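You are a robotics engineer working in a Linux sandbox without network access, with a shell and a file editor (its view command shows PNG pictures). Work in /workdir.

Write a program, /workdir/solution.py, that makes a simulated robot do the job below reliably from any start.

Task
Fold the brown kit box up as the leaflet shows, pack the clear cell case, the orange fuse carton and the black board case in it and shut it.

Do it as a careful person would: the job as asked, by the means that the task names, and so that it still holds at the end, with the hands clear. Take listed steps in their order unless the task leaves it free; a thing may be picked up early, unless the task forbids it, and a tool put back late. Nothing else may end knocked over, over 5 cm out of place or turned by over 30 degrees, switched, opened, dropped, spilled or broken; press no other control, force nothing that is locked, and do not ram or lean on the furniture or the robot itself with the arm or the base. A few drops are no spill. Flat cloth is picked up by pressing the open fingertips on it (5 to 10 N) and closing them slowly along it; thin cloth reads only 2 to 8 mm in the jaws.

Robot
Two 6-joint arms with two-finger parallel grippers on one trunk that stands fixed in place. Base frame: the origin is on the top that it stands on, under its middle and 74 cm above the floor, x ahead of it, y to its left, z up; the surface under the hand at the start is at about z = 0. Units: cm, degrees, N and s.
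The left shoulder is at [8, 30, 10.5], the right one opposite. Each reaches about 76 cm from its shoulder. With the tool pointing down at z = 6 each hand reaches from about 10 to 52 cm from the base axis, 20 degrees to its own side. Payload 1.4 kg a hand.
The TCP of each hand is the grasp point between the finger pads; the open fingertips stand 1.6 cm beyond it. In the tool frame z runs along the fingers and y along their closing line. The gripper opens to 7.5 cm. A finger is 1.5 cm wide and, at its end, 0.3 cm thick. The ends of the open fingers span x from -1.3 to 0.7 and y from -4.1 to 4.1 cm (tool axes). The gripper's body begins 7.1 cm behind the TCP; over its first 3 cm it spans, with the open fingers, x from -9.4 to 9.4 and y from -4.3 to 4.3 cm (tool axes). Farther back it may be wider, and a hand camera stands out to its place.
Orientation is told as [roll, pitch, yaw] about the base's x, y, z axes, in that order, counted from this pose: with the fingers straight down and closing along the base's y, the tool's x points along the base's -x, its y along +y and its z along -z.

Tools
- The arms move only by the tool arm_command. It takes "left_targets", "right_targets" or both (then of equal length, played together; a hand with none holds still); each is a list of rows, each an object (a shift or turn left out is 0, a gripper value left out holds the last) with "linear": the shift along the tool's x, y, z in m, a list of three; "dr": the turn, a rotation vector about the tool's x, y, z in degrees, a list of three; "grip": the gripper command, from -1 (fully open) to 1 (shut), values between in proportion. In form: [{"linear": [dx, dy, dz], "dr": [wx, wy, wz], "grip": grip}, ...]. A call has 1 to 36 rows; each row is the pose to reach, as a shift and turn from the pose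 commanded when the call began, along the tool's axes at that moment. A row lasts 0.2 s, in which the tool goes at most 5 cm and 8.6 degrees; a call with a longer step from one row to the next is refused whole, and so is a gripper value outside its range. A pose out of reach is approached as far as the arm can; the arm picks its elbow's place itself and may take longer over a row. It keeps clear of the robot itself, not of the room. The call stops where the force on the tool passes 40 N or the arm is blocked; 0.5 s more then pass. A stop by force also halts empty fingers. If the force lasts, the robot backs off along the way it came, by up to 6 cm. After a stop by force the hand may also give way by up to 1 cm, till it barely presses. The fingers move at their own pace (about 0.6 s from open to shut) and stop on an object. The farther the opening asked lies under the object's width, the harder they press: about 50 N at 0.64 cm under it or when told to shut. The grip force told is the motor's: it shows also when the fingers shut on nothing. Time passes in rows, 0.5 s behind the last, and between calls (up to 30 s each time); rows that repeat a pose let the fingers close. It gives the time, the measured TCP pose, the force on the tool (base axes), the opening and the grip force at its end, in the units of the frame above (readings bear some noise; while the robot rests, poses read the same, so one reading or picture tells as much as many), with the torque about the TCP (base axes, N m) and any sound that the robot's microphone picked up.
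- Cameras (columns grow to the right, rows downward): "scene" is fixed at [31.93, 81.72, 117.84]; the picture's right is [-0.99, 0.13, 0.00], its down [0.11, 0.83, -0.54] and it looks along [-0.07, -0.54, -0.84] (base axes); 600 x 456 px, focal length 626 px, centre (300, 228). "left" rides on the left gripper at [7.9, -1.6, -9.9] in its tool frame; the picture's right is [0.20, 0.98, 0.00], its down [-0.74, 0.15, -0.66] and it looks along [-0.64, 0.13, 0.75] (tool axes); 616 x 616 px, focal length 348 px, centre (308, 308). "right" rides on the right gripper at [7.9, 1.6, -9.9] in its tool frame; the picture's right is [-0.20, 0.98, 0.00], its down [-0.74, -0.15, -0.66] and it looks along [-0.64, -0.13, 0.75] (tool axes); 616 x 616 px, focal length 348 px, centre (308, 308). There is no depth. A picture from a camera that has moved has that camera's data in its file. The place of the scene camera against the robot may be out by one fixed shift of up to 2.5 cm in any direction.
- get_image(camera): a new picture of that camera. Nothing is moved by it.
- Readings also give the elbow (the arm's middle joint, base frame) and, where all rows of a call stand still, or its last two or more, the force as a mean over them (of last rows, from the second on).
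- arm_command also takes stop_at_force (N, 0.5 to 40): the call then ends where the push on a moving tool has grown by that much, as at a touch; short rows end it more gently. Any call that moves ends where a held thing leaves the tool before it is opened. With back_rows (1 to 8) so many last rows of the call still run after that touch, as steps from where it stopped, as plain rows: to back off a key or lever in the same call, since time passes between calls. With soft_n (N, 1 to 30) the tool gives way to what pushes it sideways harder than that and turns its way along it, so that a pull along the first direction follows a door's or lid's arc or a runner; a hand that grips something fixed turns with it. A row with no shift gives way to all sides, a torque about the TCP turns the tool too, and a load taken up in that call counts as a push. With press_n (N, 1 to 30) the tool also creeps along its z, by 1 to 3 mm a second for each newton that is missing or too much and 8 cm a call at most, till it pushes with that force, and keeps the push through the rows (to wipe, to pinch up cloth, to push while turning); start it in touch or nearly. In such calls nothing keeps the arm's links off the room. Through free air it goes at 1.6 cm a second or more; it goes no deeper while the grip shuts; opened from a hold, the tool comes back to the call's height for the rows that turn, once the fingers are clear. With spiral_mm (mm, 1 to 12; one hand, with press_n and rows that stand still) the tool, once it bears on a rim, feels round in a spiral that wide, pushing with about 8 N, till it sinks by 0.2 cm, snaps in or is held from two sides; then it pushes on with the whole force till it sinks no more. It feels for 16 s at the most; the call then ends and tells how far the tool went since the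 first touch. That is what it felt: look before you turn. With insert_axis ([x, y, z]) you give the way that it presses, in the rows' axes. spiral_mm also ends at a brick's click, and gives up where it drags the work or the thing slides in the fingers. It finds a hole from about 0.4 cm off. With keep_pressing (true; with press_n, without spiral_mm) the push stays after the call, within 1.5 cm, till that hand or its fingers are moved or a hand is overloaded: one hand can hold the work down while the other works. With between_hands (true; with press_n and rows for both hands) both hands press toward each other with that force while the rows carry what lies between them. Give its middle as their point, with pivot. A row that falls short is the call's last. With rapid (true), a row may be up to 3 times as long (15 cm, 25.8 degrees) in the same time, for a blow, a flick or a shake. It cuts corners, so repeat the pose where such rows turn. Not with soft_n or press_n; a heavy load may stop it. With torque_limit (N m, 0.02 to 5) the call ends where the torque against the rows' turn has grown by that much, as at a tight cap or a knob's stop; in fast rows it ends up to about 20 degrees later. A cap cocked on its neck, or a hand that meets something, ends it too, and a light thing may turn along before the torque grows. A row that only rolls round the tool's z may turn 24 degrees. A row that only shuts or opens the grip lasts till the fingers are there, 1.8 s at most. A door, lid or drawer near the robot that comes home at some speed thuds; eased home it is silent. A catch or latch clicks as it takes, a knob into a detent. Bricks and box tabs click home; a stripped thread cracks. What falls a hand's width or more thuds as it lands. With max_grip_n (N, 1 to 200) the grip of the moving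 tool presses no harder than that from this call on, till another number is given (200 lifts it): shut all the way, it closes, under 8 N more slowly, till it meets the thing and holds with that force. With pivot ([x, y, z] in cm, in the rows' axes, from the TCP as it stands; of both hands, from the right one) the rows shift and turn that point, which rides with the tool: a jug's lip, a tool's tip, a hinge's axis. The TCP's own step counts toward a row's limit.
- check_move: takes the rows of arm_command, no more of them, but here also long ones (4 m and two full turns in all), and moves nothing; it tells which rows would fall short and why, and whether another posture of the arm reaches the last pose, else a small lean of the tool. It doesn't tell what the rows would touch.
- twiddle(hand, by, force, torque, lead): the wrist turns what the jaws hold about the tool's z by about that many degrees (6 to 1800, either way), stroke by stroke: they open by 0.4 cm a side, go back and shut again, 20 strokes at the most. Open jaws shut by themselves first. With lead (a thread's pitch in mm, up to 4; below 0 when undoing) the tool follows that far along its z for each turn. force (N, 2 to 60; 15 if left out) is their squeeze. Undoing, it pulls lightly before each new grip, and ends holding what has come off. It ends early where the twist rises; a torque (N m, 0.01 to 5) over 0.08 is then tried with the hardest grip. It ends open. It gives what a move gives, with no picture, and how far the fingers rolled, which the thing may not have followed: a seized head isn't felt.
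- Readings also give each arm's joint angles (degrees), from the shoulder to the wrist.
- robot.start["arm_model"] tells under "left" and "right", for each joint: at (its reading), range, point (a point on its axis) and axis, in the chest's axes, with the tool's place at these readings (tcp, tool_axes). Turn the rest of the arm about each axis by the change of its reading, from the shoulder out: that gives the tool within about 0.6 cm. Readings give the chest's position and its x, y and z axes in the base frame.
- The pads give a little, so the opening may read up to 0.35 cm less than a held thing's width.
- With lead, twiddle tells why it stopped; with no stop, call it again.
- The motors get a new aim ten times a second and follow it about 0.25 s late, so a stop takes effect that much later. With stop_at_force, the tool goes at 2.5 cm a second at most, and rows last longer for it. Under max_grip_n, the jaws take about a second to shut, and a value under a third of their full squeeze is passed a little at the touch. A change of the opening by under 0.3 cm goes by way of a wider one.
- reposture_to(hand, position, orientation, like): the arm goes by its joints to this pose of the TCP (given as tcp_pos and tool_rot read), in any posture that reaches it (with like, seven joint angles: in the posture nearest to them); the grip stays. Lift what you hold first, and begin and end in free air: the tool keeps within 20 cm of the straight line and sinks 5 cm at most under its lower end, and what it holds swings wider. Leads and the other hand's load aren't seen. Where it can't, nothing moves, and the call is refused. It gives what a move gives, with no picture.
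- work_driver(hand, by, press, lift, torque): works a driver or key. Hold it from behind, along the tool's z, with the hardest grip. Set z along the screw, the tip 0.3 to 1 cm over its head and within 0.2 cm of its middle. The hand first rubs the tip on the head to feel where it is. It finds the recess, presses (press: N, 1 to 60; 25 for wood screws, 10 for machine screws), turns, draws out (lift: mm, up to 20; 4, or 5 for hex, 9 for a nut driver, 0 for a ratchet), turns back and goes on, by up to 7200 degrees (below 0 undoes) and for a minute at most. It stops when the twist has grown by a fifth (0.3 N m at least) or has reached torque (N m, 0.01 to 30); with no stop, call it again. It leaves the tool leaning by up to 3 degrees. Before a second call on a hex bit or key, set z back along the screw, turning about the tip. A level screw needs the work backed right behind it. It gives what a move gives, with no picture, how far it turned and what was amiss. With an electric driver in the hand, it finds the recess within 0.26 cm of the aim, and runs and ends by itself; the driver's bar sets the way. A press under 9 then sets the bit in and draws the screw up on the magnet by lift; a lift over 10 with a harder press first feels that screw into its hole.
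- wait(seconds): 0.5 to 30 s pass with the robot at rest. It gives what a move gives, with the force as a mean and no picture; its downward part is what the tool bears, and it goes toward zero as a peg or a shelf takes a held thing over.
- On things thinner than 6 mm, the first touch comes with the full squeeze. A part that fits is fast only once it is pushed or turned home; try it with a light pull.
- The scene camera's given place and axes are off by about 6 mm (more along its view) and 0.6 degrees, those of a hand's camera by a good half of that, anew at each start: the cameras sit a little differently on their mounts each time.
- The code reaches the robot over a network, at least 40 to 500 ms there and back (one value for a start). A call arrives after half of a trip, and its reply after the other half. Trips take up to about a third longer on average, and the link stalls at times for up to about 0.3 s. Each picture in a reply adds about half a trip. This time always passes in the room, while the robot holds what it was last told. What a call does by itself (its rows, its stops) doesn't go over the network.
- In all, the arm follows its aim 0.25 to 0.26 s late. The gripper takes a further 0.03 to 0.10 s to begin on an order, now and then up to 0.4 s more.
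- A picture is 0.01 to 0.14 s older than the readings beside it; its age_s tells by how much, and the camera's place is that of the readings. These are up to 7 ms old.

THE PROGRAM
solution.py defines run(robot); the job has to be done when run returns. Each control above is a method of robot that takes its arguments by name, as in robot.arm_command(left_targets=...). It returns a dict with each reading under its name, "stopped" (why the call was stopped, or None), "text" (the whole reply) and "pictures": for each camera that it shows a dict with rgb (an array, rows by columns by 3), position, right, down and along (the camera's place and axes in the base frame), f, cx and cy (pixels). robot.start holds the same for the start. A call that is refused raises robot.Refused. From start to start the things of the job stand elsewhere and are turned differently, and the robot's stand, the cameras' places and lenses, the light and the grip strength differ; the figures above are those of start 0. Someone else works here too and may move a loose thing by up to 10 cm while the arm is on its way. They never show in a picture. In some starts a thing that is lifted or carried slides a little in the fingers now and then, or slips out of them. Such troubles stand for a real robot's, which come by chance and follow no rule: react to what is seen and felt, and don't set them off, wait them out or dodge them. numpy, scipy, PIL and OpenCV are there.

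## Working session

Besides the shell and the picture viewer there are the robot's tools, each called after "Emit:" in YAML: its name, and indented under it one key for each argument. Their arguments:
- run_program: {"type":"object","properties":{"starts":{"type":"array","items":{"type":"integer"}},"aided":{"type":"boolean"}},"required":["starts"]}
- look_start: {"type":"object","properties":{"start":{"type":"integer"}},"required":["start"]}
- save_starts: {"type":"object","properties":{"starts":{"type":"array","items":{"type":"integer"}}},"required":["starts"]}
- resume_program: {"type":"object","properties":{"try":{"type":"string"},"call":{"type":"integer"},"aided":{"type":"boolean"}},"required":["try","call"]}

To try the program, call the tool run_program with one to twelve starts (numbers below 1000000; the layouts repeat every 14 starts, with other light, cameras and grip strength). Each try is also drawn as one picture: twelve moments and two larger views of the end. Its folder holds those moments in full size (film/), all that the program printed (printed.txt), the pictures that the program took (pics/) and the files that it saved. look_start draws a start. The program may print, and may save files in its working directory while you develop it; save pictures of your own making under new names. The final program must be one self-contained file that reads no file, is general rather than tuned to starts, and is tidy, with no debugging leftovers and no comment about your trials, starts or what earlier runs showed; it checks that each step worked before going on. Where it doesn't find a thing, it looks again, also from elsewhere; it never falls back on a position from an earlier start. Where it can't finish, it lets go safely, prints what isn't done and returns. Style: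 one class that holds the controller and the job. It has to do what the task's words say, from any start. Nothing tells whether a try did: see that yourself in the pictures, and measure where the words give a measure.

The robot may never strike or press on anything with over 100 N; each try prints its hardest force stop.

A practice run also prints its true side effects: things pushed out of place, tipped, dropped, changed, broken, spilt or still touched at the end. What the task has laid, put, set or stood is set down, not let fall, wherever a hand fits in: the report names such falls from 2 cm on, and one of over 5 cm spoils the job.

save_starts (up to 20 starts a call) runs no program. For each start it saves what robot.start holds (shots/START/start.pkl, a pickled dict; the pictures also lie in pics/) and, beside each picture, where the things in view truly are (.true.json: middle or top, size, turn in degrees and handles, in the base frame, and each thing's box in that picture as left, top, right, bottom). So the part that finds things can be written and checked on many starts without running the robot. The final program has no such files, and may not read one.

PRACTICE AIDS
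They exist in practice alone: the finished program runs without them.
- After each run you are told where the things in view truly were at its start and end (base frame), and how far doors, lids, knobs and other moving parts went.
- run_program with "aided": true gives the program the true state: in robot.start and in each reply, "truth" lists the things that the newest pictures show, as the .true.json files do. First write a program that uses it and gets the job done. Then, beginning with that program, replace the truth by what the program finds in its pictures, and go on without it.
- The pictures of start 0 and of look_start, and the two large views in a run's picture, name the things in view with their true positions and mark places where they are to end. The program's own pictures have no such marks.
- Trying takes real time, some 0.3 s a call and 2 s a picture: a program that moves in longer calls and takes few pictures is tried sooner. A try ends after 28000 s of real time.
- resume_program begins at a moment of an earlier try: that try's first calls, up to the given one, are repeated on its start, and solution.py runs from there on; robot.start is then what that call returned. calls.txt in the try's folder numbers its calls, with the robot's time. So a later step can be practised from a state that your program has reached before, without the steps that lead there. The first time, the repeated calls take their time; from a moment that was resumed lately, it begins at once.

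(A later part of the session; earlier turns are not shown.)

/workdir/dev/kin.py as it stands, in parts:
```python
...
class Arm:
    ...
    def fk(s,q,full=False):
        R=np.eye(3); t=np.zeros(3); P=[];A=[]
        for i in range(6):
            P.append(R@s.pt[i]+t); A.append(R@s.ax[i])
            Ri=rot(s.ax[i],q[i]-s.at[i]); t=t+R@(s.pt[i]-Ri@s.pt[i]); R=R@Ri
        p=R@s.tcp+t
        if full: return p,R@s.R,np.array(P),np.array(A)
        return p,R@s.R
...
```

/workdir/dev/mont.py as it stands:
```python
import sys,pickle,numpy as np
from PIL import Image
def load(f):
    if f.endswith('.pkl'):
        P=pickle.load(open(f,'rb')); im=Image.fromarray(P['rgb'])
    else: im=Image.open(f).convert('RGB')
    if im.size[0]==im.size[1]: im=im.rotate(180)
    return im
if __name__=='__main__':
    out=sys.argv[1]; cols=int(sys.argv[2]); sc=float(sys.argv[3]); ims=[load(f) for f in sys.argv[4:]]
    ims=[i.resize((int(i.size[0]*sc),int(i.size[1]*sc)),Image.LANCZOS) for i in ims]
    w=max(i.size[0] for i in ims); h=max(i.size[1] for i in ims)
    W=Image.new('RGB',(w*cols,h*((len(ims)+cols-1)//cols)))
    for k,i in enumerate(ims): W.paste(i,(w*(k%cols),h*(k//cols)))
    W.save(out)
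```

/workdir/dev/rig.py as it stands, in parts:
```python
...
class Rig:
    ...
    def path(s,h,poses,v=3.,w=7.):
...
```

```bash
cd /workdir; cat dev/kin.py; cat dev/rig.py; cat dev/rig2.py; cat dev/ops.py; cat solution.py
```

```text
import numpy as np
from scipy.spatial.transform import Rotation as Rot
R0=np.diag([-1.,1,-1])
def rpy(r): return Rot.from_euler('xyz',r,degrees=True).as_matrix()@R0
def to_rpy(R): return Rot.from_matrix(R@R0).as_euler('xyz',degrees=True)
def rot(a,deg):
    a=np.asarray(a,float); a=a/np.linalg.norm(a); t=np.radians(deg)
    K=np.array([[0,-a[2],a[1]],[a[2],0,-a[0]],[-a[1],a[0],0]])
    return np.eye(3)+np.sin(t)*K+(1-np.cos(t))*K@K
J=[0,1,3,4,5,6]
class Arm:
    def __init__(s,start,h):
        m=start['arm_model'][h]; c=np.array(start['chest position'])
        s.at=np.array(m['at'])[J]; s.rng=np.array(m['range'])[J]
        s.pt=np.array(m['point'])[J]+c; s.ax=np.array(m['axis'])[J]; s.ax/=np.linalg.norm(s.ax,axis=1)[:,None]
        s.tcp=np.array(m['tcp'])+c; s.R=np.array(m['tool_axes']).T
        u,_,v=np.linalg.svd(s.R); s.R=u@v
    def fk(s,q,full=False):
        R=np.eye(3); t=np.zeros(3); P=[];A=[]
        for i in range(6):
            P.append(R@s.pt[i]+t); A.append(R@s.ax[i])
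            Ri=rot(s.ax[i],q[i]-s.at[i]); t=t+R@(s.pt[i]-Ri@s.pt[i]); R=R@Ri
        p=R@s.tcp+t
        if full: return p,R@s.R,np.array(P),np.array(A)
        return p,R@s.R
    def ik(s,p,R,q0,it=40):
        q=np.array(q0,float)
        for _ in range(it):
            pp,RR,P,A=s.fk(q,True)
            e=np.r_[p-pp,15*Rot.from_matrix(R@RR.T).as_rotvec()]
            if np.linalg.norm(e)<0.01: break
            Jm=np.vstack([np.cross(A,pp-P).T,15*A.T])
            dq=np.degrees(np.linalg.solve(Jm.T@Jm+1.0*np.eye(6),Jm.T@e))
            dq*=min(1,20/np.abs(dq).max())
            q=np.clip(q+dq,s.rng[:,0],s.rng[:,1])
        return q,np.linalg.norm(e)
import numpy as np, json, pickle, sys
from kin import *
np.set_printoptions(precision=2,suppress=True,linewidth=170)
HS=('left','right')
class Rig:
    def __init__(s,robot,logname='log.txt'):
        s.r=robot; s.o=robot.start; s.logf=open(logname,'w'); s.n=0
        if 'arm_model' in robot.start: st=robot.start
        else: st=pickle.load(open('/workdir/shots/0/start.pkl','rb'))
        s.arm={h:Arm(st,h) for h in HS}
        s.cmd={h:s.pose(h) for h in HS}
    def log(s,*a): print(*a,file=s.logf,flush=True)
    def pose(s,h): return np.array(s.o[h+'_tcp_pos']),rpy(s.o[h+'_tool_rot'])
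    def q(s,h): return np.array(s.o[h+'_joint angles'])[J]
    def F(s,h): return np.array(s.o[h+'_ft_force'])
    def state(s,h):
        o=s.o; return f"{h[0]} p{np.array(o[h+'_tcp_pos'])} r{np.array(o[h+'_tool_rot'])} F{s.F(h)} w{o[h+'_gripper_width']} q{s.q(h)}"
    def path(s,h,poses,v=3.,w=7.):
        p0,Ra=s.cmd[h]; out=[]
        for t in poses:
            p,Rb=np.array(t[0],float),t[1]; g=t[2] if len(t)>2 else None
            rv=Rot.from_matrix(Ra.T@Rb).as_rotvec()
            n=max(1,int(np.ceil(max(np.linalg.norm(p-p0)/v,np.degrees(np.linalg.norm(rv))/w)-1e-6)))
            for i in range(1,n+1): out.append((p0+(p-p0)*i/n,Ra@Rot.from_rotvec(rv*i/n).as_matrix(),g))
            p0,Ra=p,Rb
        return out
    def play(s,paths,**kw):
        n=max(len(p) for p in paths.values())
        paths={h:p+[p[-1]]*(n-len(p)) for h,p in paths.items()}
        for k in range(0,n,36):
            args={}
            for h,P in paths.items():
                p0,Ra=s.cmd[h]; rows=[]
                for p,R,g in P[k:k+36]:
                    r=dict(linear=[float(x) for x in Ra.T@(p-p0)/100],dr=[float(x) for x in Rot.from_matrix(Ra.T@R).as_rotvec(degrees=True)])
                    if g is not None: r['grip']=float(g)
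                    rows.append(r)
                args[h+'_targets']=rows
            s.o=o=s.r.arm_command(**args,**kw); s.n+=1
            extra=[l for l in o['text'].split('\n') if not l.startswith(('time_s','left_','right_','chest','left joints allow','right joints allow'))]
            bad=bool(o['stopped']) or 'out of reach' in o['text']
            for h,P in paths.items():
                s.cmd[h]=s.pose(h) if bad else P[k:k+36][-1][:2]
                s.log(f"#{s.n} t{o['time_s']}",s.state(h),'aim',P[k:k+36][-1][0],to_rpy(P[k:k+36][-1][1]))
            if extra or bad: s.log('    ',o['stopped'],extra)
            if bad: return False
        return True
    def go(s,h,p,R=None,g=None,v=3.,w=7.,**kw):
        if R is None: R=s.cmd[h][1]
        elif np.ndim(R)==1: R=rpy(R)
        return s.play({h:s.path(h,[(p,R,g)],v,w)},**kw)
    def goq(s,h,q,g=None):
        a=s.arm[h]; q0=s.q(h); q=np.array(q,float)
        n=int(np.abs(q-q0).max()/5)+1
        return s.play({h:s.path(h,[(*a.fk(q0+(q-q0)*i/n),g) for i in range(1,n+1)],4.5,8.)})
    def goj(s,h,p,R,g=None):
        if np.ndim(R)==1: R=rpy(R)
        q,e=s.arm[h].ik(np.array(p,float),R,s.q(h),80)
        if e>0.1: s.log('IK err',e,q)
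        return s.goq(h,q,g)
    def pic(s,c,name=None):
        o=s.r.get_image(camera=c); s.n+=1
        P=dict(o['pictures'][c]); P['truth']=o.get('truth'); P['o']={k:v for k,v in s.o.items() if k not in('pictures','truth','text')}
        if name: pickle.dump(P,open(name+'.pkl','wb'))
        if P['truth']: s.log(f'#{s.n} pic',c,name,{t['name'][14:]:t['now'] for t in P['truth'] if 'now' in t and abs(t['now'])>0.5},[(t['centre'],t['yaw'],t['tilt']) for t in P['truth'] if t['name']=='brown kit box'])
        return P
from rig import *
DB=np.array([.25,.65,.4,.55,.5,.45]); BIAS=np.array([0,.15,-.2,0,0,0])
KP=np.array([80,80,80,10,10,10.])
TIP=np.array([0.,0,1.6])
def grav(arm,q):
    p,R,P,A=arm.fk(q,True)
    ms=[(1.2,(P[1]+P[2])/2,1),(1.0,(P[2]+P[3])/2,2),(0.45,(P[3]+P[4])/2,3),(0.4,(P[4]+P[5])/2,4),(0.7,p+R@[-4.4,0,-9.5],5)]
    return np.array([sum(A[j]@np.cross((x-P[j])/100,[0,0,-9.81*m]) for m,x,k in ms if k>=j) for j in range(6)])
def grip(w): return float(np.clip(1-2*w/7.5,-1,1))
def frame(z,y):
    z=np.array(z,float); z/=np.linalg.norm(z); y=np.array(y,float); y-=z*(y@z); y/=np.linalg.norm(y)
    return np.array([np.cross(y,z),y,z]).T
class Rig2(Rig):
    """poses are true fingertip poses in the box frame"""
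    def __init__(s,robot):
        super().__init__(robot); s.cal={h:pickle.load(open(f'/workdir/dev/cal9_{h}.pkl','rb')) for h in HS}
        s.bc=np.array([20.88,-14.1,0]); s.bR=rot([0,0,1],229.)
        s.aim={h:s.tip(h) for h in HS}; s.fs={h:np.zeros(6) for h in HS}; s.qd={h:s.q(h) for h in HS}; s.Fd={h:np.zeros(3) for h in HS}; s.qc={}; s.dF=3; s.rec=[]
    def tfk(s,h,q):
        x=s.cal[h]['x']; a=s.arm[h]
        p,R=a.fk(q+x[:6]+x[12:18]*grav(a,q)); R=R@Rot.from_rotvec(x[24:27],degrees=True).as_matrix()
        B=Rot.from_rotvec(x[30:33],degrees=True).as_matrix()
        return B@(p-a.pt[0])+a.pt[0]+x[33:36]/5,B@R
    def cam(s,h):
        c=s.cal[h]; x=c['x']; p,R=s.tfk(h,s.q(h))
        return p+R@(c['Mt']+x[6:9]),R@Rot.from_rotvec(x[9:12],degrees=True).as_matrix()@c['MR']
    def tip(s,h):
        p,R=s.tfk(h,s.q(h)); return s.bR.T@(p+R@TIP-s.bc),s.bR.T@R
    def tocmd(s,h,p,R,q):
        R=s.bR@R; p=s.bR@p+s.bc-R@TIP; a=s.arm[h]; pc,Rc=p,R
        for _ in range(3):
            q,e=a.ik(pc,Rc,q,60); pt,Rt=s.tfk(h,q); pn,Rn=a.fk(q)
            pc=pn+p-pt; Rc=R@Rt.T@Rn
        if e>0.1: s.log('   IK fail',h,p,q,e)
        return pc,Rc,q
    def rebox(s):
        for t in s.o.get('truth') or []:
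            if t['name']=='brown kit box':
                old=(s.bc,s.bR); s.bc=np.r_[t['centre'][:2],0]; s.bR=rot([0,0,1],t['yaw']+90)
                for h in HS: s.aim[h]=(s.bR.T@(old[1]@s.aim[h][0]+old[0]-s.bc),s.bR.T@old[1]@s.aim[h][1])
    def conv(s,h,poses,v,w):
        """pose = (tip, R[, grip[, force on the world[, contact offset in tool]]])"""
        keep=s.cmd[h]; q=s.qd[h]; out=[]; a=s.arm[h]
        for t in poses:
            F1=np.array(t[3] if len(t)>3 else [0,0,0],float); off=np.array(t[4] if len(t)>4 else [0,0,0],float); F0=s.Fd[h]
            s.cmd[h]=s.aim[h]; P=s.path(h,[t[:3]],v,w); n=int(np.ceil(np.linalg.norm(F1-F0)/s.dF))
            if n>len(P):
                p0,Ra=s.aim[h]; rv=Rot.from_matrix(Ra.T@t[1]).as_rotvec()
                P=[(p0+(np.array(t[0])-p0)*i/n,Ra@Rot.from_rotvec(rv*i/n).as_matrix(),P[0][2]) for i in range(1,n+1)]
            for i,(p,R,g) in enumerate(P):
                pc,Rc,q=s.tocmd(h,p,R,q); F=s.bR@(F0+(F1-F0)*(i+1)/len(P))
                s.fs[h]=np.clip(s.fs[h]+(q-s.qd[h])/0.15,-1,1); s.qd[h]=q
                pp,RR,PP,A=a.fk(q,True); tau=np.cross(A,(pp+RR@(TIP+off)-PP)/100)@F
                s.qc[h]=q+s.fs[h]*DB-BIAS+np.degrees(tau/KP)
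                out.append((*a.fk(s.qc[h]),g))
            s.aim[h]=P[-1][:2]; s.Fd[h]=F1
        s.cmd[h]=keep
        return s.path(h,out,4.9,8.5)
    def ang(s,n):
        return {t['name'][14:]:t.get('now') for t in s.o['truth']}.get(n)
    def tl(s):
        T=s.o.get('truth') or []
        return ' '.join(f"{''.join(w[0] for w in t['name'].split()[3:]) if t['name'][14:] not in ('lid',) else 'lid'}={t['now']:.0f}" for t in T if 'now' in t and abs(t['now'])>0.5)+''.join(f" box{(s.bR.T@(np.array(t['centre'])-s.bc)).round(1)} {(t['yaw']+90-np.degrees(np.arctan2(s.bR[1,0],s.bR[0,0]))+180)%360-180:.0f} {t['tilt']}" for t in T if t['name']=='brown kit box')
    def mv(s,h,poses,v=2.,w=6.,tag='',**kw):
        if isinstance(h,str): poses={h:poses}
        else: poses=dict(zip(h,poses))
        lg=s.log; s.log=lambda *a: lg(*a) if str(a[0]).startswith('  ') else None
        ok=s.play({k:s.conv(k,P,v,w) for k,P in poses.items()},**kw); s.log=lg
        for k in poses:
            p,R=s.tip(k); dr=Rot.from_matrix(R@s.aim[k][1].T).as_rotvec(degrees=True)
            s.log(f"#{s.n} {tag} {k[0]} tip{p} err{(p-s.aim[k][0]).round(1)} F{(s.bR.T@s.F(k)).round(1)} w{s.o[k+'_gripper_width']} |",s.tl())
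            s.rec.append((k,s.qc[k],s.q(k),s.F(k),s.o[k+'_wrist_torque'])); pickle.dump(s.rec,open('rec.pkl','wb'))
            if not ok: s.aim[k]=(p,R); s.Fd[k]=np.zeros(3)
        return ok
    def jmv(s,h,p,R,g=None):
        pc,Rc,q=s.tocmd(h,np.array(p,float),R,np.array([0,10,90,60,90,0.])); lg=s.log; s.log=lambda *a: lg(*a) if str(a[0]).startswith('  ') else None; s.goq(h,q,g); s.log=lg; s.aim[h]=(np.array(p,float),R); s.qd[h]=q; s.fs[h]=np.zeros(6); s.Fd[h]=np.zeros(3)
    def pic(s,c,name=None):
        o=s.r.get_image(camera=c); s.n+=1; s.o=dict(s.o,truth=o.get('truth'))
        P=dict(o['pictures'][c]); P['truth']=o.get('truth'); P['o']={k:v for k,v in s.o.items() if k not in('pictures','truth','text')}
        if c!='scene': P['tcam']=s.cam(c)
        P['tools']={h:s.tfk(h,s.q(h)) for h in HS}
        if name: pickle.dump(P,open(name+'.pkl','wb'))
        s.log(f'#{s.n} pic',c,name,s.tl()); return P
from rig2 import *
Z=np.array([0,0,1.]); A=lambda *a: np.array(a,float)
def cs(d): return np.cos(np.radians(d)),np.sin(np.radians(d))
def pad(pt,n,tilt,sg,w=7.5,F=(0,0,0),lean=0):
    """inner tip corner of the pushing finger at pt, pad facing n"""
    n=np.array(n,float); c,s=cs(tilt); y=n*c+Z*s; R=rot(y,lean)@frame(-Z*c+n*s,sg*y)
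    return (np.array(pt,float)+y*w/2,R,grip(w),np.array(F,float),[0,-sg*w/2,0])
class Ops(Rig2):
    def quiet(s,f,*a):
        lg=s.log; s.log=lambda *a:0; f(*a); s.log=lg
    def best(s,h,cands):
        out=[]
        for k,t in cands.items():
            lg=s.log; s.log=lambda *a:0
            pc,Rc,q=s.tocmd(h,np.array(t[0],float),t[1],np.array([0,10,90,60,90,0.])); s.log=lg
            p,R=s.tfk(h,q); e=np.linalg.norm(s.bR.T@(p+R@TIP-s.bc)-t[0]); r=s.arm[h].rng
            out.append((min((q-r[:,0]).min(),(r[:,1]-q).min(),40)-100*e-abs(q[5])/30,k))
        out.sort(key=lambda x:-x[0]); s.log('   best',h,[(round(a),k) for a,k in out[:3]]); return out[0][1]
    def hold(s,h,p,R,N=22):
        p=np.array(p,float); s.jmv(h,p+[0,0,7],R,1)
        s.mv(h,[(p+[0,0,1.5],R,1),(p+[0,0,.3],R,1),(p+[0,0,.3],R,1,[0,0,-N])],v=1.2,tag='hold')
    def rise(s,h,z=8):
        p,R=s.aim[h]; s.mv(h,[(p,R),(A(p[0],p[1],z),R)],tag='rise')
    def padpos(s,h,sg,w=7.5):
        p,R=s.tip(h); return p-R@[0,sg*w/2,0]
    def hold2(s,h,p,d,lean=40,N=20):
        d=np.array(d,float); c,sn=cs(lean); z=d*sn-Z*c; y=d*c+Z*sn
        k=s.best(h,{k:(A(*p),frame(z,k*y)) for k in (1,-1)}); s.hold(h,p,frame(z,k*y),N)
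    def side(g,h,o,sy,X=0,N=16,test=False):
        name=('left' if sy>0 else 'right')+' side'; n=A(0,-sy,0); H=A(X,9.15*sy,.15); L=3.88
        def arc(a,r,dz=0): c,s=cs(a); return H-n*c*r+Z*(s*r+dz)
        def rad(a): c,s=cs(a); return -n*c+Z*s
        def tan(a): c,s=cs(a); return n*s+Z*c
        sg=g.best(h,{k:pad(arc(0,L),n,4,k) for k in (1,-1)})
        P=lambda pt,F=(0,0,0),t=4: pad(pt,n,t,sg,7.5,F)
        g.jmv(h,*P(arc(0,L+1.2,7))[:3]); hp,hR=g.aim[o]; F0=g.Fd[o].copy()
        g.mv(h,[P(arc(0,L+.8,.5)),P(arc(0,L+.6,-.15),-6*Z)],v=1.5,tag='down')
        g.mv((h,o),[[P(arc(0,L,-.15),N*n-6*Z)],[(hp,hR,1,F0-6*n)]],v=.5,tag='in')
        g.mv(h,[P(arc(0,L,-.15),N*n)]+[P(arc(a,L,-.12),-N*rad(a)+(1.2+min(4.5,a*.3))*tan(a)) for a in (5,10,15,22,30)],v=.1,tag='up')
        g.mv((h,o),[[P(arc(30,L,-.1)),P(arc(30,L+1.2,-.1)),P(arc(0,L+1,.2))],[(hp,hR,1,F0)]],v=1.5,tag='off')
        a0=g.ang(name)
        return a0>3
    def fold(g,h,sy,X,angles,w=3.,hold=(),T=4):
        name=('left' if sy>0 else 'right')+' side'; n=A(0,-sy,0); H=A(X,9.15*sy,.15); L=3.88
        def tan(a): c,s=cs(a); return n*s+Z*c
        def arc(a,r): c,s=cs(a); return H-n*c*r+Z*s*r-.15*tan(a)
        def tip(a): return arc(a,2.8) if a>=88 else A(X,arc(a,L)[1],max(.2,arc(a,L)[2]-1.1))
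        sg=g.best(h,{k:pad(arc(0,L),n,4,k) for k in (1,-1)})
        P=lambda pt,F=(0,0,0),t=14: pad(pt-.3*n,n,t,sg,0,F)
        for a1,t in zip(angles,hold):
            a0=g.ang(name); As=list(np.arange(a0+8,a1,8))+[a1]
            g.mv(h,[P(tip(a0)-n*1.2)]+[P(tip(a)+.2*n,8*n+2*Z if a<40 else T*tan(a)) for a in As],v=.4,tag=f'push{a1}')
            if t: g.o=g.r.wait(seconds=t); g.log('   held',t,g.tl())
            g.mv(h,[P(tip(a)-n*.3) for a in np.arange(a1-15,max(a0,a1*.4)-10,-15)]+[P(tip(max(a0,a1*.4)-10)-n*1.5)],v=1,tag='back')
import sys; sys.path.insert(0,'/workdir/dev')
from ops import *
def run(robot):
    g=Ops(robot); B=g.bR.T
    g.quiet(g.goj,'left',[28,30,18],[0,-15,0]); g.quiet(g.goj,'right',[28,-30,16],[0,-10,0],-1); g.quiet(g.goj,'left',[26,14,14],[0,0,-30],1)
    g.hold('left',[-1,-5,0],B@rpy([0,-30,-65]),27)
    g.pic('left'); g.rebox()
    for k in range(3):
        if g.side('right','left',1,-1): break
    else: return
    g.fold('right',1,-1,(50,50,70,90,90,110,110,130,130),hold=(0,10,0,0,10,0,20,0,20))
    g.rise('right')
    g.o=g.r.wait(seconds=10); g.log(g.tl())
    g.o=g.r.wait(seconds=30); g.log(g.tl())
```

View /workdir/start0/pics/000_scene.png

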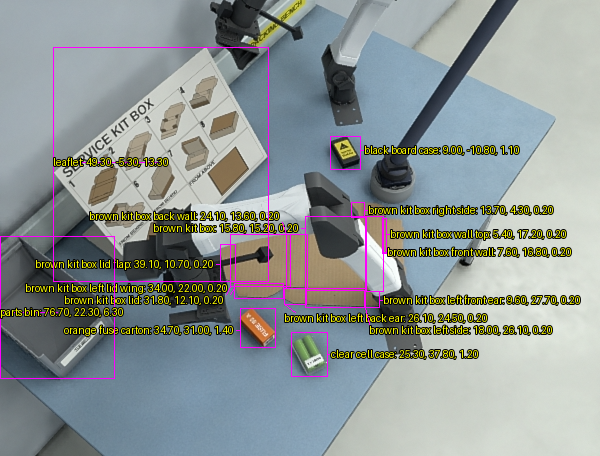

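```bash
cd /workdir; ls runs/021_start9 runs/021_start9/film; cat runs/021_start9/log.txt | cut -c1-200 | head -60; ls shots/9 shots/9/pics 2>/dev/null; ls *.png dev/*.png 2>/dev/null
```

```text
runs/021_start9:
calls.txt
film
film.png
log.txt
pics
printed.txt
rec.pkl
solution.py

runs/021_start9/film:
00_0s.png
01_13s.png
02_26s.png
03_34s.png
04_50s.png
05_64s.png
06_83s.png
07_98s.png
08_126s.png
09_133s.png
10_168s.png
11_199s.png
#5 hold l tip[-1.39 -6.12 -0.71] err[-0.4 -1.1 -1. ] F[ 1.5  1.7 27.2] w0.0 |  box[-0.   0.   0.2] 0 0
#6 pic left None  box[-0.   0.   0.2] 0 0
   best right [(30, 1), (-225, -1)]
#8 down r tip[-1.07  9.95  0.21] err[-0.1  0.1 -0. ] F[ 2.1 -0.   7. ] w7.5 |  box[0.  0.  0.2] 0 0
#9 in r tip[-0.76  8.6   0.34] err[ 0.2 -0.7  0.1] F[-2.7 17.7  6.6] w7.51 |  box[0.  0.  0.2] 0 0
#9 in l tip[-1.5  -5.86 -0.58] err[-0.5 -0.8 -0.9] F[-1.4 -6.5 26.1] w0.0 |  box[0.  0.  0.2] 0 0
#10 up r tip[-0.74  8.31  1.88] err[ 0.3 -0.5 -0.4] F[-2.3 20.8  0. ] w7.51 | ls=23 box[ 0.1 -0.1  0.2] 0 0
#11 off r tip[-1.01 10.09  0.6 ] err[-0.  -0.2 -0. ] F[-0.1 -0.3  2.1] w7.5 | ls=5 box[ 0.1 -0.1  0.2] 0 0
#11 off l tip[-1.31 -6.18 -0.67] err[-0.3 -1.2 -1. ] F[-1.7 -2.1 27.8] w0.0 | ls=5 box[ 0.1 -0.1  0.2] 0 0
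   best right [(30, 1), (-225, -1)]
#12 push50 r tip[0.07 9.3  2.72] err[ 1.1 -2.6  0.8] F[-3.3  4.2 -1.7] w0.0 | ls=5 box[ 0.1 -0.1  0.2] 0 0
#13 back r tip[-0.75 14.55  0.21] err[ 0.3 -0.2  0. ] F[ 5.8 -6.6 -0.7] w0.0 | ls=5 box[ 0.1 -0.1  0.2] 0 0
#14 push50 r tip[-0.3   9.53  2.79] err[ 0.7 -2.3  0.9] F[-0.9  1.8 -1.9] w0.0 | ls=7 box[ 0.1 -0.1  0.2] 0 0
   held 10 ls=7 box[ 0.1 -0.1  0.2] 0 0
#15 back r tip[-0.85 14.64  0.21] err[ 0.2 -0.2  0. ] F[ 4.2 -4.3 -0.6] w0.0 | ls=7 box[ 0.1 -0.1  0.2] 0 0
#16 push70 r tip[-0.29  8.6   3.15] err[ 0.7 -2.1  0.5] F[-4.1  4.4  0.5] w0.0 | ls=6 box[ 0.1 -0.1  0.2] 0 0
#17 back r tip[-0.77 14.42  0.24] err[ 0.2 -0.3  0. ] F[ 5.2 -4.8 -0.3] w0.0 | ls=6 box[ 0.1 -0.1  0.2] 0 0
#18 push90 r tip[-0.29  7.36  3.3 ] err[ 0.7 -2.   0.3] F[-3.4  2.9  0.3] w0.0 | ls=6 box[ 0.1 -0.1  0.2] 0 0
#19 back r tip[-0.79 14.29  0.61] err[ 0.2 -0.2 -0. ] F[ 4.6 -4.6  0. ] w0.0 | ls=6 box[ 0.1 -0.1  0.2] 0 0
#20 push90 r tip[-0.56 10.09  3.51] err[0.4 0.7 0.6] F[0.5 6.4 4.6] w0.0 | ls=72 box[ 0.1 -0.1  0.1] 0 0
   held 10 ls=88 box[ 0.1 -0.1  0.2] 0 0
#21 back r tip[-0.72 14.39  0.61] err[ 0.3 -0.1 -0. ] F[ 4.7 -6.1 -1.4] w0.0 | ls=50 box[ 0.1 -0.1  0.2] 0 0
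#22 push110 r tip[-0.86  7.87  2.97] err[ 0.1 -0.6  0.1] F[-3.9  5.5  2.1] w0.0 | ls=112 box[ 0.1 -0.1  0.2] 0 0
#23 back r tip[-0.71 13.83  1.32] err[ 0.3 -0.2 -0.1] F[ 1.1 -0.9 -0.5] w0.0 | ls=56 box[ 0.1 -0.1  0.2] 0 0
#24 push110 r tip[-0.87  7.78  2.9 ] err[ 0.1 -0.7  0.1] F[-2.9  7.6 -0.5] w0.0 | ls=114 box[ 0.1 -0.1  0.2] 0 0
   held 20 ls=115 box[-0.  -0.1  0.2] 0 0
#25 back r tip[-0.81 13.7   1.68] err[ 0.2 -0.  -0.1] F[ 4.2 -3.3 -0.9] w0.0 | ls=68 box[-0.  -0.1  0.2] 0 0
#26 push130 r tip[-0.97  7.01  2.41] err[ 0.  -0.6  0. ] F[-4.1  5.6  2.6] w0.0 | ls=131 box[-0.  -0.1  0.2] 0 0
#27 back r tip[-0.85 12.94  2.27] err[ 0.2 -0.2  0. ] F[ 3.8 -4.  -0.5] w0.0 | ls=72 box[-0.  -0.1  0.2] 0 0
#28 push130 r tip[-0.89  6.89  2.46] err[ 0.1 -0.7  0.1] F[-2.9  5.   1.9] w0.0 | ls=133 box[-0.  -0.1  0.2] 0 0
   held 20 ls=134 box[-0.  -0.1  0.2] 0 0
#29 back r tip[-0.83 12.74  2.32] err[ 0.2 -0.2 -0.1] F[ 3.  -4.3  0. ] w0.0 | ls=80 box[-0.  -0.1  0.2] 0 0
#30 rise r tip[-0.77 12.82  7.92] err[ 0.2 -0.1 -0.1] F[-0.4 -0.3 -4.1] w0.0 | ls=80 box[-0.  -0.1  0.2] 0 0
ls=79 box[-0.  -0.1  0.2] 0 0
ls=79 box[-0.  -0.1  0.2] 0 0
shots/9:
pics
start.pkl

shots/9/pics:
000_left.json
000_left.png
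000_left.true.json
000_right.json
000_right.png
000_right.true.json
000_scene.json
000_scene.png
000_scene.true.json
```

```bash
cd /workdir; ls runs; ls runs/00[2-4]*/ | head -80; ls /tmp/*.png 2>/dev/null | head -40
```

```text
002_start0
003_start10
004_start9
005_start9
006_start9
007_start9
008_start9
009_start9
010_start9
011_start9
012_start9
013_start9
014_start9
015_start9
016_start9
017_start9
018_start9
019_start9
020_start9
021_start9
runs/002_start0/:
calls.txt
film
film.png
pics
printed.txt
solution.py

runs/003_start10/:
b0.pkl
b1.pkl
b2.pkl
calls.txt
film
film.png
g0.pkl
g1.pkl
g2.pkl
g3.pkl
g3l.pkl
g4.pkl
g5.pkl
leaf0.pkl
leaf1.pkl
leaf2.pkl
leaf3.pkl
leaf4.pkl
leaf5.pkl
log.txt
pics
printed.txt
s0.pkl
solution.py

runs/004_start9/:
c_left00.pkl
c_left01.pkl
c_left02.pkl
c_left03.pkl
c_left04.pkl
c_left05.pkl
c_left06.pkl
c_left07.pkl
c_left08.pkl
c_left09.pkl
c_left10.pkl
c_left11.pkl
c_left12.pkl
c_left13.pkl
c_left14.pkl
c_left15.pkl
c_left16.pkl
c_left17.pkl
c_left18.pkl
c_left19.pkl
c_left20.pkl
c_left21.pkl
c_right00.pkl
c_right01.pkl
c_right02.pkl
c_right03.pkl
c_right04.pkl
c_right05.pkl
c_right06.pkl
c_right07.pkl
c_right08.pkl
c_right09.pkl
c_right10.pkl
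c_right11.pkl
c_right12.pkl
c_right13.pkl
c_right14.pkl
c_right15.pkl
c_right16.pkl
c_right17.pkl
c_right18.pkl
c_right19.pkl
c_right20.pkl
c_right21.pkl
calls.txt
```

```bash
cd /workdir; python3 - <<'E'
import json
T=json.load(open('shots/9/pics/000_scene.true.json'))
for t in (T if isinstance(T,list) else T.get('things',T)):
    print(json.dumps(t)[:420])
E
```

```text
{"name": "brown kit box", "centre": [20.9, -14.1, 0.2], "size": [18.3, 12.8, 0.3], "yaw": 139.0, "tilt": 0, "foot_top_z": [0.0, 0.3], "box": [223, 228, 286, 291]}
{"name": "clear cell case", "centre": [0.9, -11.5, 1.2], "size": [4.4, 7.4, 2.3], "yaw": 148.0, "tilt": 0, "foot_top_z": [0.0, 2.3], "box": [295, 290, 332, 318]}
{"name": "brown kit box inside", "top": [20.8, -14.3, 0.3], "size": [15.6, 9.1], "yaw": 139.0}
{"name": "orange fuse carton", "centre": [20.2, 21.5, 1.4], "size": [3.2, 7.2, 2.8], "yaw": -114.0, "tilt": 0, "foot_top_z": [0.0, 2.8], "box": [122, 334, 148, 369]}
{"name": "black board case", "centre": [10.8, -47.2, 1.1], "size": [4.5, 7.7, 2.2], "yaw": 38.0, "tilt": 0, "foot_top_z": [0.0, 2.2], "box": [360, 189, 380, 214]}
{"name": "parts bin", "centre": [53.5, 35.0, 6.3], "size": [15.0, 23.5, 12.5], "yaw": -90.0, "tilt": 0, "foot_top_z": [0.0, 12.5], "handles": [[42.1, 35.0, 6.5]], "box": [0, 273, 44, 354]}
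{"name": "brown kit box left side", "centre": [29.2, -21.5, 0.2], "moves": "turns", "axis": [-0.66, -0.75, 0.0], "pivot": [27.7, -20.2, 0.2], "now": 0.0, "shut_open": [90.0, 0.0], "box": [223, 218, 274, 234]}
{"name": "brown kit box left front ear", "centre": [34.8, -15.1, 0.2], "handles": [[35.4, -13.2, 0.2]], "moves": "turns", "axis": [0.75, -0.66, 0.0], "pivot": [33.3, -16.9, 0.2], "now": 0.0, "shut_open": [90.0, 0.0], "box": [203, 223, 224, 236]}
{"name": "brown kit box left back ear", "centre": [23.7, -27.7, 0.2], "handles": [[22.1, -28.4, 0.2]], "moves": "turns", "axis": [-0.75, 0.66, 0.0], "pivot": [25.3, -26.1, 0.2], "now": 0.0, "shut_open": [90.0, 0.0], "box": [272, 217, 292, 228]}
{"name": "leaflet", "centre": [54.7, -15.6, 13.3], "size": [42.0, 19.3, 26.5], "yaw": -85.0, "tilt": 0, "foot_top_z": [0.0, 26.5], "box": [55, 66, 240, 258]}
{"name": "brown kit box left lid wing", "centre": [17.6, -33.2, 0.2], "handles": [[17.7, -34.4, 0.2]], "moves": "turns", "axis": [-0.66, -0.75, 0.0], "pivot": [16.7, -32.1, 0.2], "now": 0.0, "shut_open": [90.0, 0.0], "box": [294, 216, 320, 227]}
{"name": "brown kit box front wall", "centre": [26.4, -7.8, 0.2], "moves": "turns", "axis": [0.75, -0.66, 0.0], "pivot": [25.1, -9.3, 0.2], "now": -0.0, "shut_open": [90.0, 0.0], "box": [206, 234, 229, 294]}
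{"name": "brown kit box back wall", "centre": [15.3, -20.4, 0.2], "moves": "turns", "axis": [-0.75, 0.66, 0.0], "pivot": [16.6, -18.9, 0.2], "now": -0.0, "shut_open": [90.0, 0.0], "box": [275, 226, 298, 284]}
{"name": "brown kit box wall top", "centre": [27.9, -6.1, 0.2], "moves": "turns", "axis": [0.75, -0.66, 0.0], "pivot": [27.7, -6.4, 0.2], "now": -0.0, "shut_open": [90.0, 0.0], "box": [204, 236, 211, 293]}
{"name": "brown kit box inner wall", "centre": [29.4, -4.4, 0.2], "handles": [[30.1, -3.6, 0.2]], "moves": "turns", "axis": [0.75, -0.66, 0.0], "pivot": [28.1, -5.9, 0.2], "now": 0.0, "shut_open": [90.0, 0.0], "box": [187, 237, 208, 294]}
{"name": "brown kit box lid", "centre": [10.2, -26.3, 0.2], "moves": "turns", "axis": [-0.75, 0.66, 0.0], "pivot": [14.1, -21.9, 0.2], "now": -0.0, "shut_open": [90.0, 0.0], "box": [291, 225, 354, 279]}
```

```bash
cd /workdir; python3 - <<'E'
import pickle,cv2,numpy as np
ims=[]
for k in (0,1,2,3,4,5):
    P=pickle.load(open(f'runs/003_start10/leaf{k}.pkl','rb')); ims.append(P['rgb'][::-1,::-1])
im=np.vstack([np.hstack(ims[:3]),np.hstack(ims[3:])])
cv2.imwrite('/tmp/leaf.png',cv2.resize(im,None,fx=.8,fy=.8,interpolation=cv2.INTER_AREA)[...,::-1])
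E
```

```text
(no output)
```

View /tmp/leaf.png

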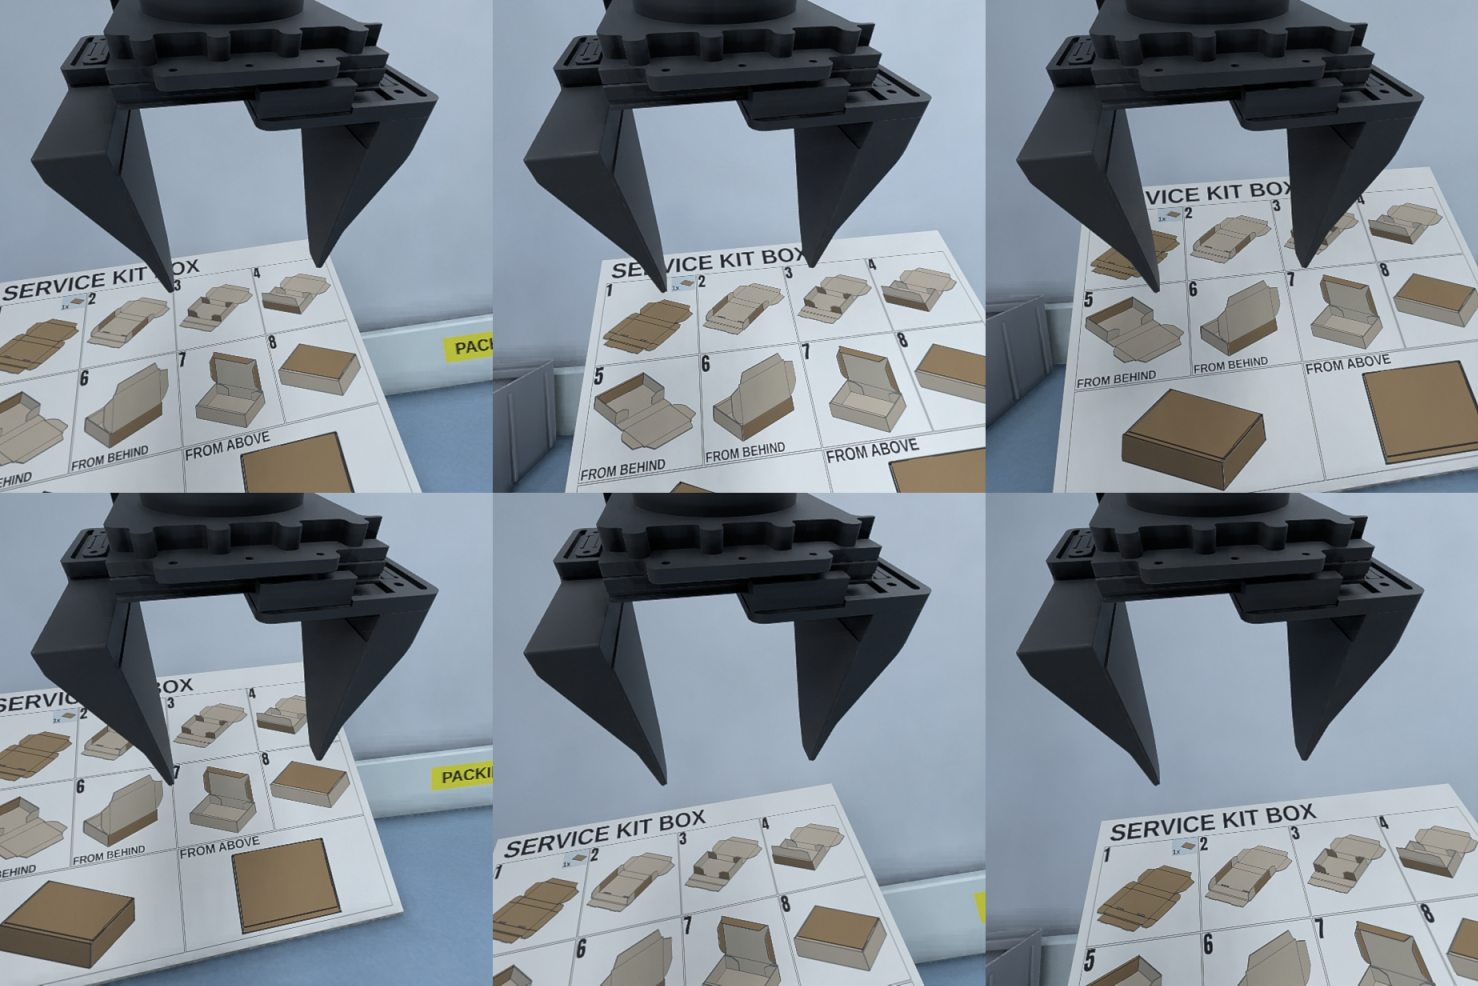

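```bash
cd /workdir
python3 -c "import mujoco" 2>&1 | tail -1; python3 dev/mont.py /tmp/m.png 2 1.0 runs/021_start9/film/03_34s.png runs/003_start10/film/06*.png; python3 - <<'E'
import pickle,numpy as np,sys
sys.path.insert(0,'/workdir/dev')
from kin import *
for k in (0,3,9,12):
    st=pickle.load(open(f'/workdir/shots/{k}/start.pkl','rb'))
    print(k,st['chest position'],st['chest axes'])
    for h in ('left','right'):
        a=Arm(st,h); p,R,P,A=a.fk(np.array([0,0,90,90,90,0.]),True); print(h,p.round(2),P.round(2).tolist(),a.rng.tolist() if k==0 else '')
E
```

```text
0 [-0.0, -0.01, 10.52] [[1.0, 0.0, 0.0], [0.0, 1.0, 0.0], [0.0, 0.0, 1.0]]
left [28.1  29.99 18.9 ] [[6.0, 29.99, 6.43], [8.0, 29.99, 10.52], [8.0, 29.99, 36.93], [32.5, 29.99, 42.92], [36.45, 30.0, 35.53], [32.5, 29.99, 32.0]] [[-148.0, 173.0], [-88.0, 118.0], [2.0, 175.0], [-88.0, 88.0], [2.0, 178.0], [-118.0, 118.0]]
right [ 28.1  -30.01  18.9 ] [[6.0, -30.01, 6.43], [8.0, -30.0, 10.52], [8.0, -30.0, 36.92], [32.5, -30.0, 42.93], [36.45, -30.01, 35.53], [32.5, -30.01, 32.0]] [[-148.0, 173.0], [-88.0, 118.0], [2.0, 175.0], [-88.0, 88.0], [2.0, 178.0], [-118.0, 118.0]]
3 [-0.01, 0.01, 10.49] [[1.0, 0.0, 0.0], [0.0, 1.0, 0.0], [0.0, 0.0, 1.0]]
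left [28.09 30.01 18.86] [[5.99, 30.01, 6.4], [7.99, 30.01, 10.49], [7.99, 30.01, 36.9], [32.49, 30.01, 42.89], [36.44, 30.01, 35.49], [32.49, 30.01, 31.96]] 
right [ 28.09 -29.99  18.86] [[5.99, -29.99, 6.4], [7.99, -29.98, 10.49], [7.99, -29.98, 36.9], [32.49, -29.98, 42.89], [36.44, -29.99, 35.49], [32.49, -29.99, 31.96]] 
9 [0.01, 0.01, 10.5] [[1.0, 0.0, 0.0], [0.0, 1.0, 0.0], [0.0, 0.0, 1.0]]
left [28.11 30.01 18.88] [[6.01, 30.01, 6.41], [8.01, 30.01, 10.5], [8.01, 30.01, 36.9], [32.5, 30.01, 42.91], [36.46, 30.01, 35.5], [32.51, 30.01, 31.98]] 
right [ 28.11 -29.99  18.88] [[6.01, -29.99, 6.41], [8.01, -29.98, 10.5], [8.01, -29.99, 36.91], [32.51, -29.98, 42.9], [36.46, -29.99, 35.5], [32.51, -29.99, 31.98]] 
12 [-0.02, 0.0, 10.5] [[1.0, 0.0, 0.0], [0.0, 1.0, 0.0], [0.0, 0.0, 1.0]]
left [28.08 30.   18.88] [[5.98, 30.0, 6.41], [7.98, 30.0, 10.5], [7.98, 30.0, 36.9], [32.48, 30.0, 42.9], [36.43, 30.0, 35.51], [32.48, 30.0, 31.97]] 
right [ 28.08 -30.    18.87] [[5.98, -30.0, 6.41], [7.98, -29.99, 10.5], [7.98, -30.0, 36.9], [32.48, -30.0, 42.9], [36.43, -30.0, 35.51], [32.47, -30.0, 31.97]] 
```

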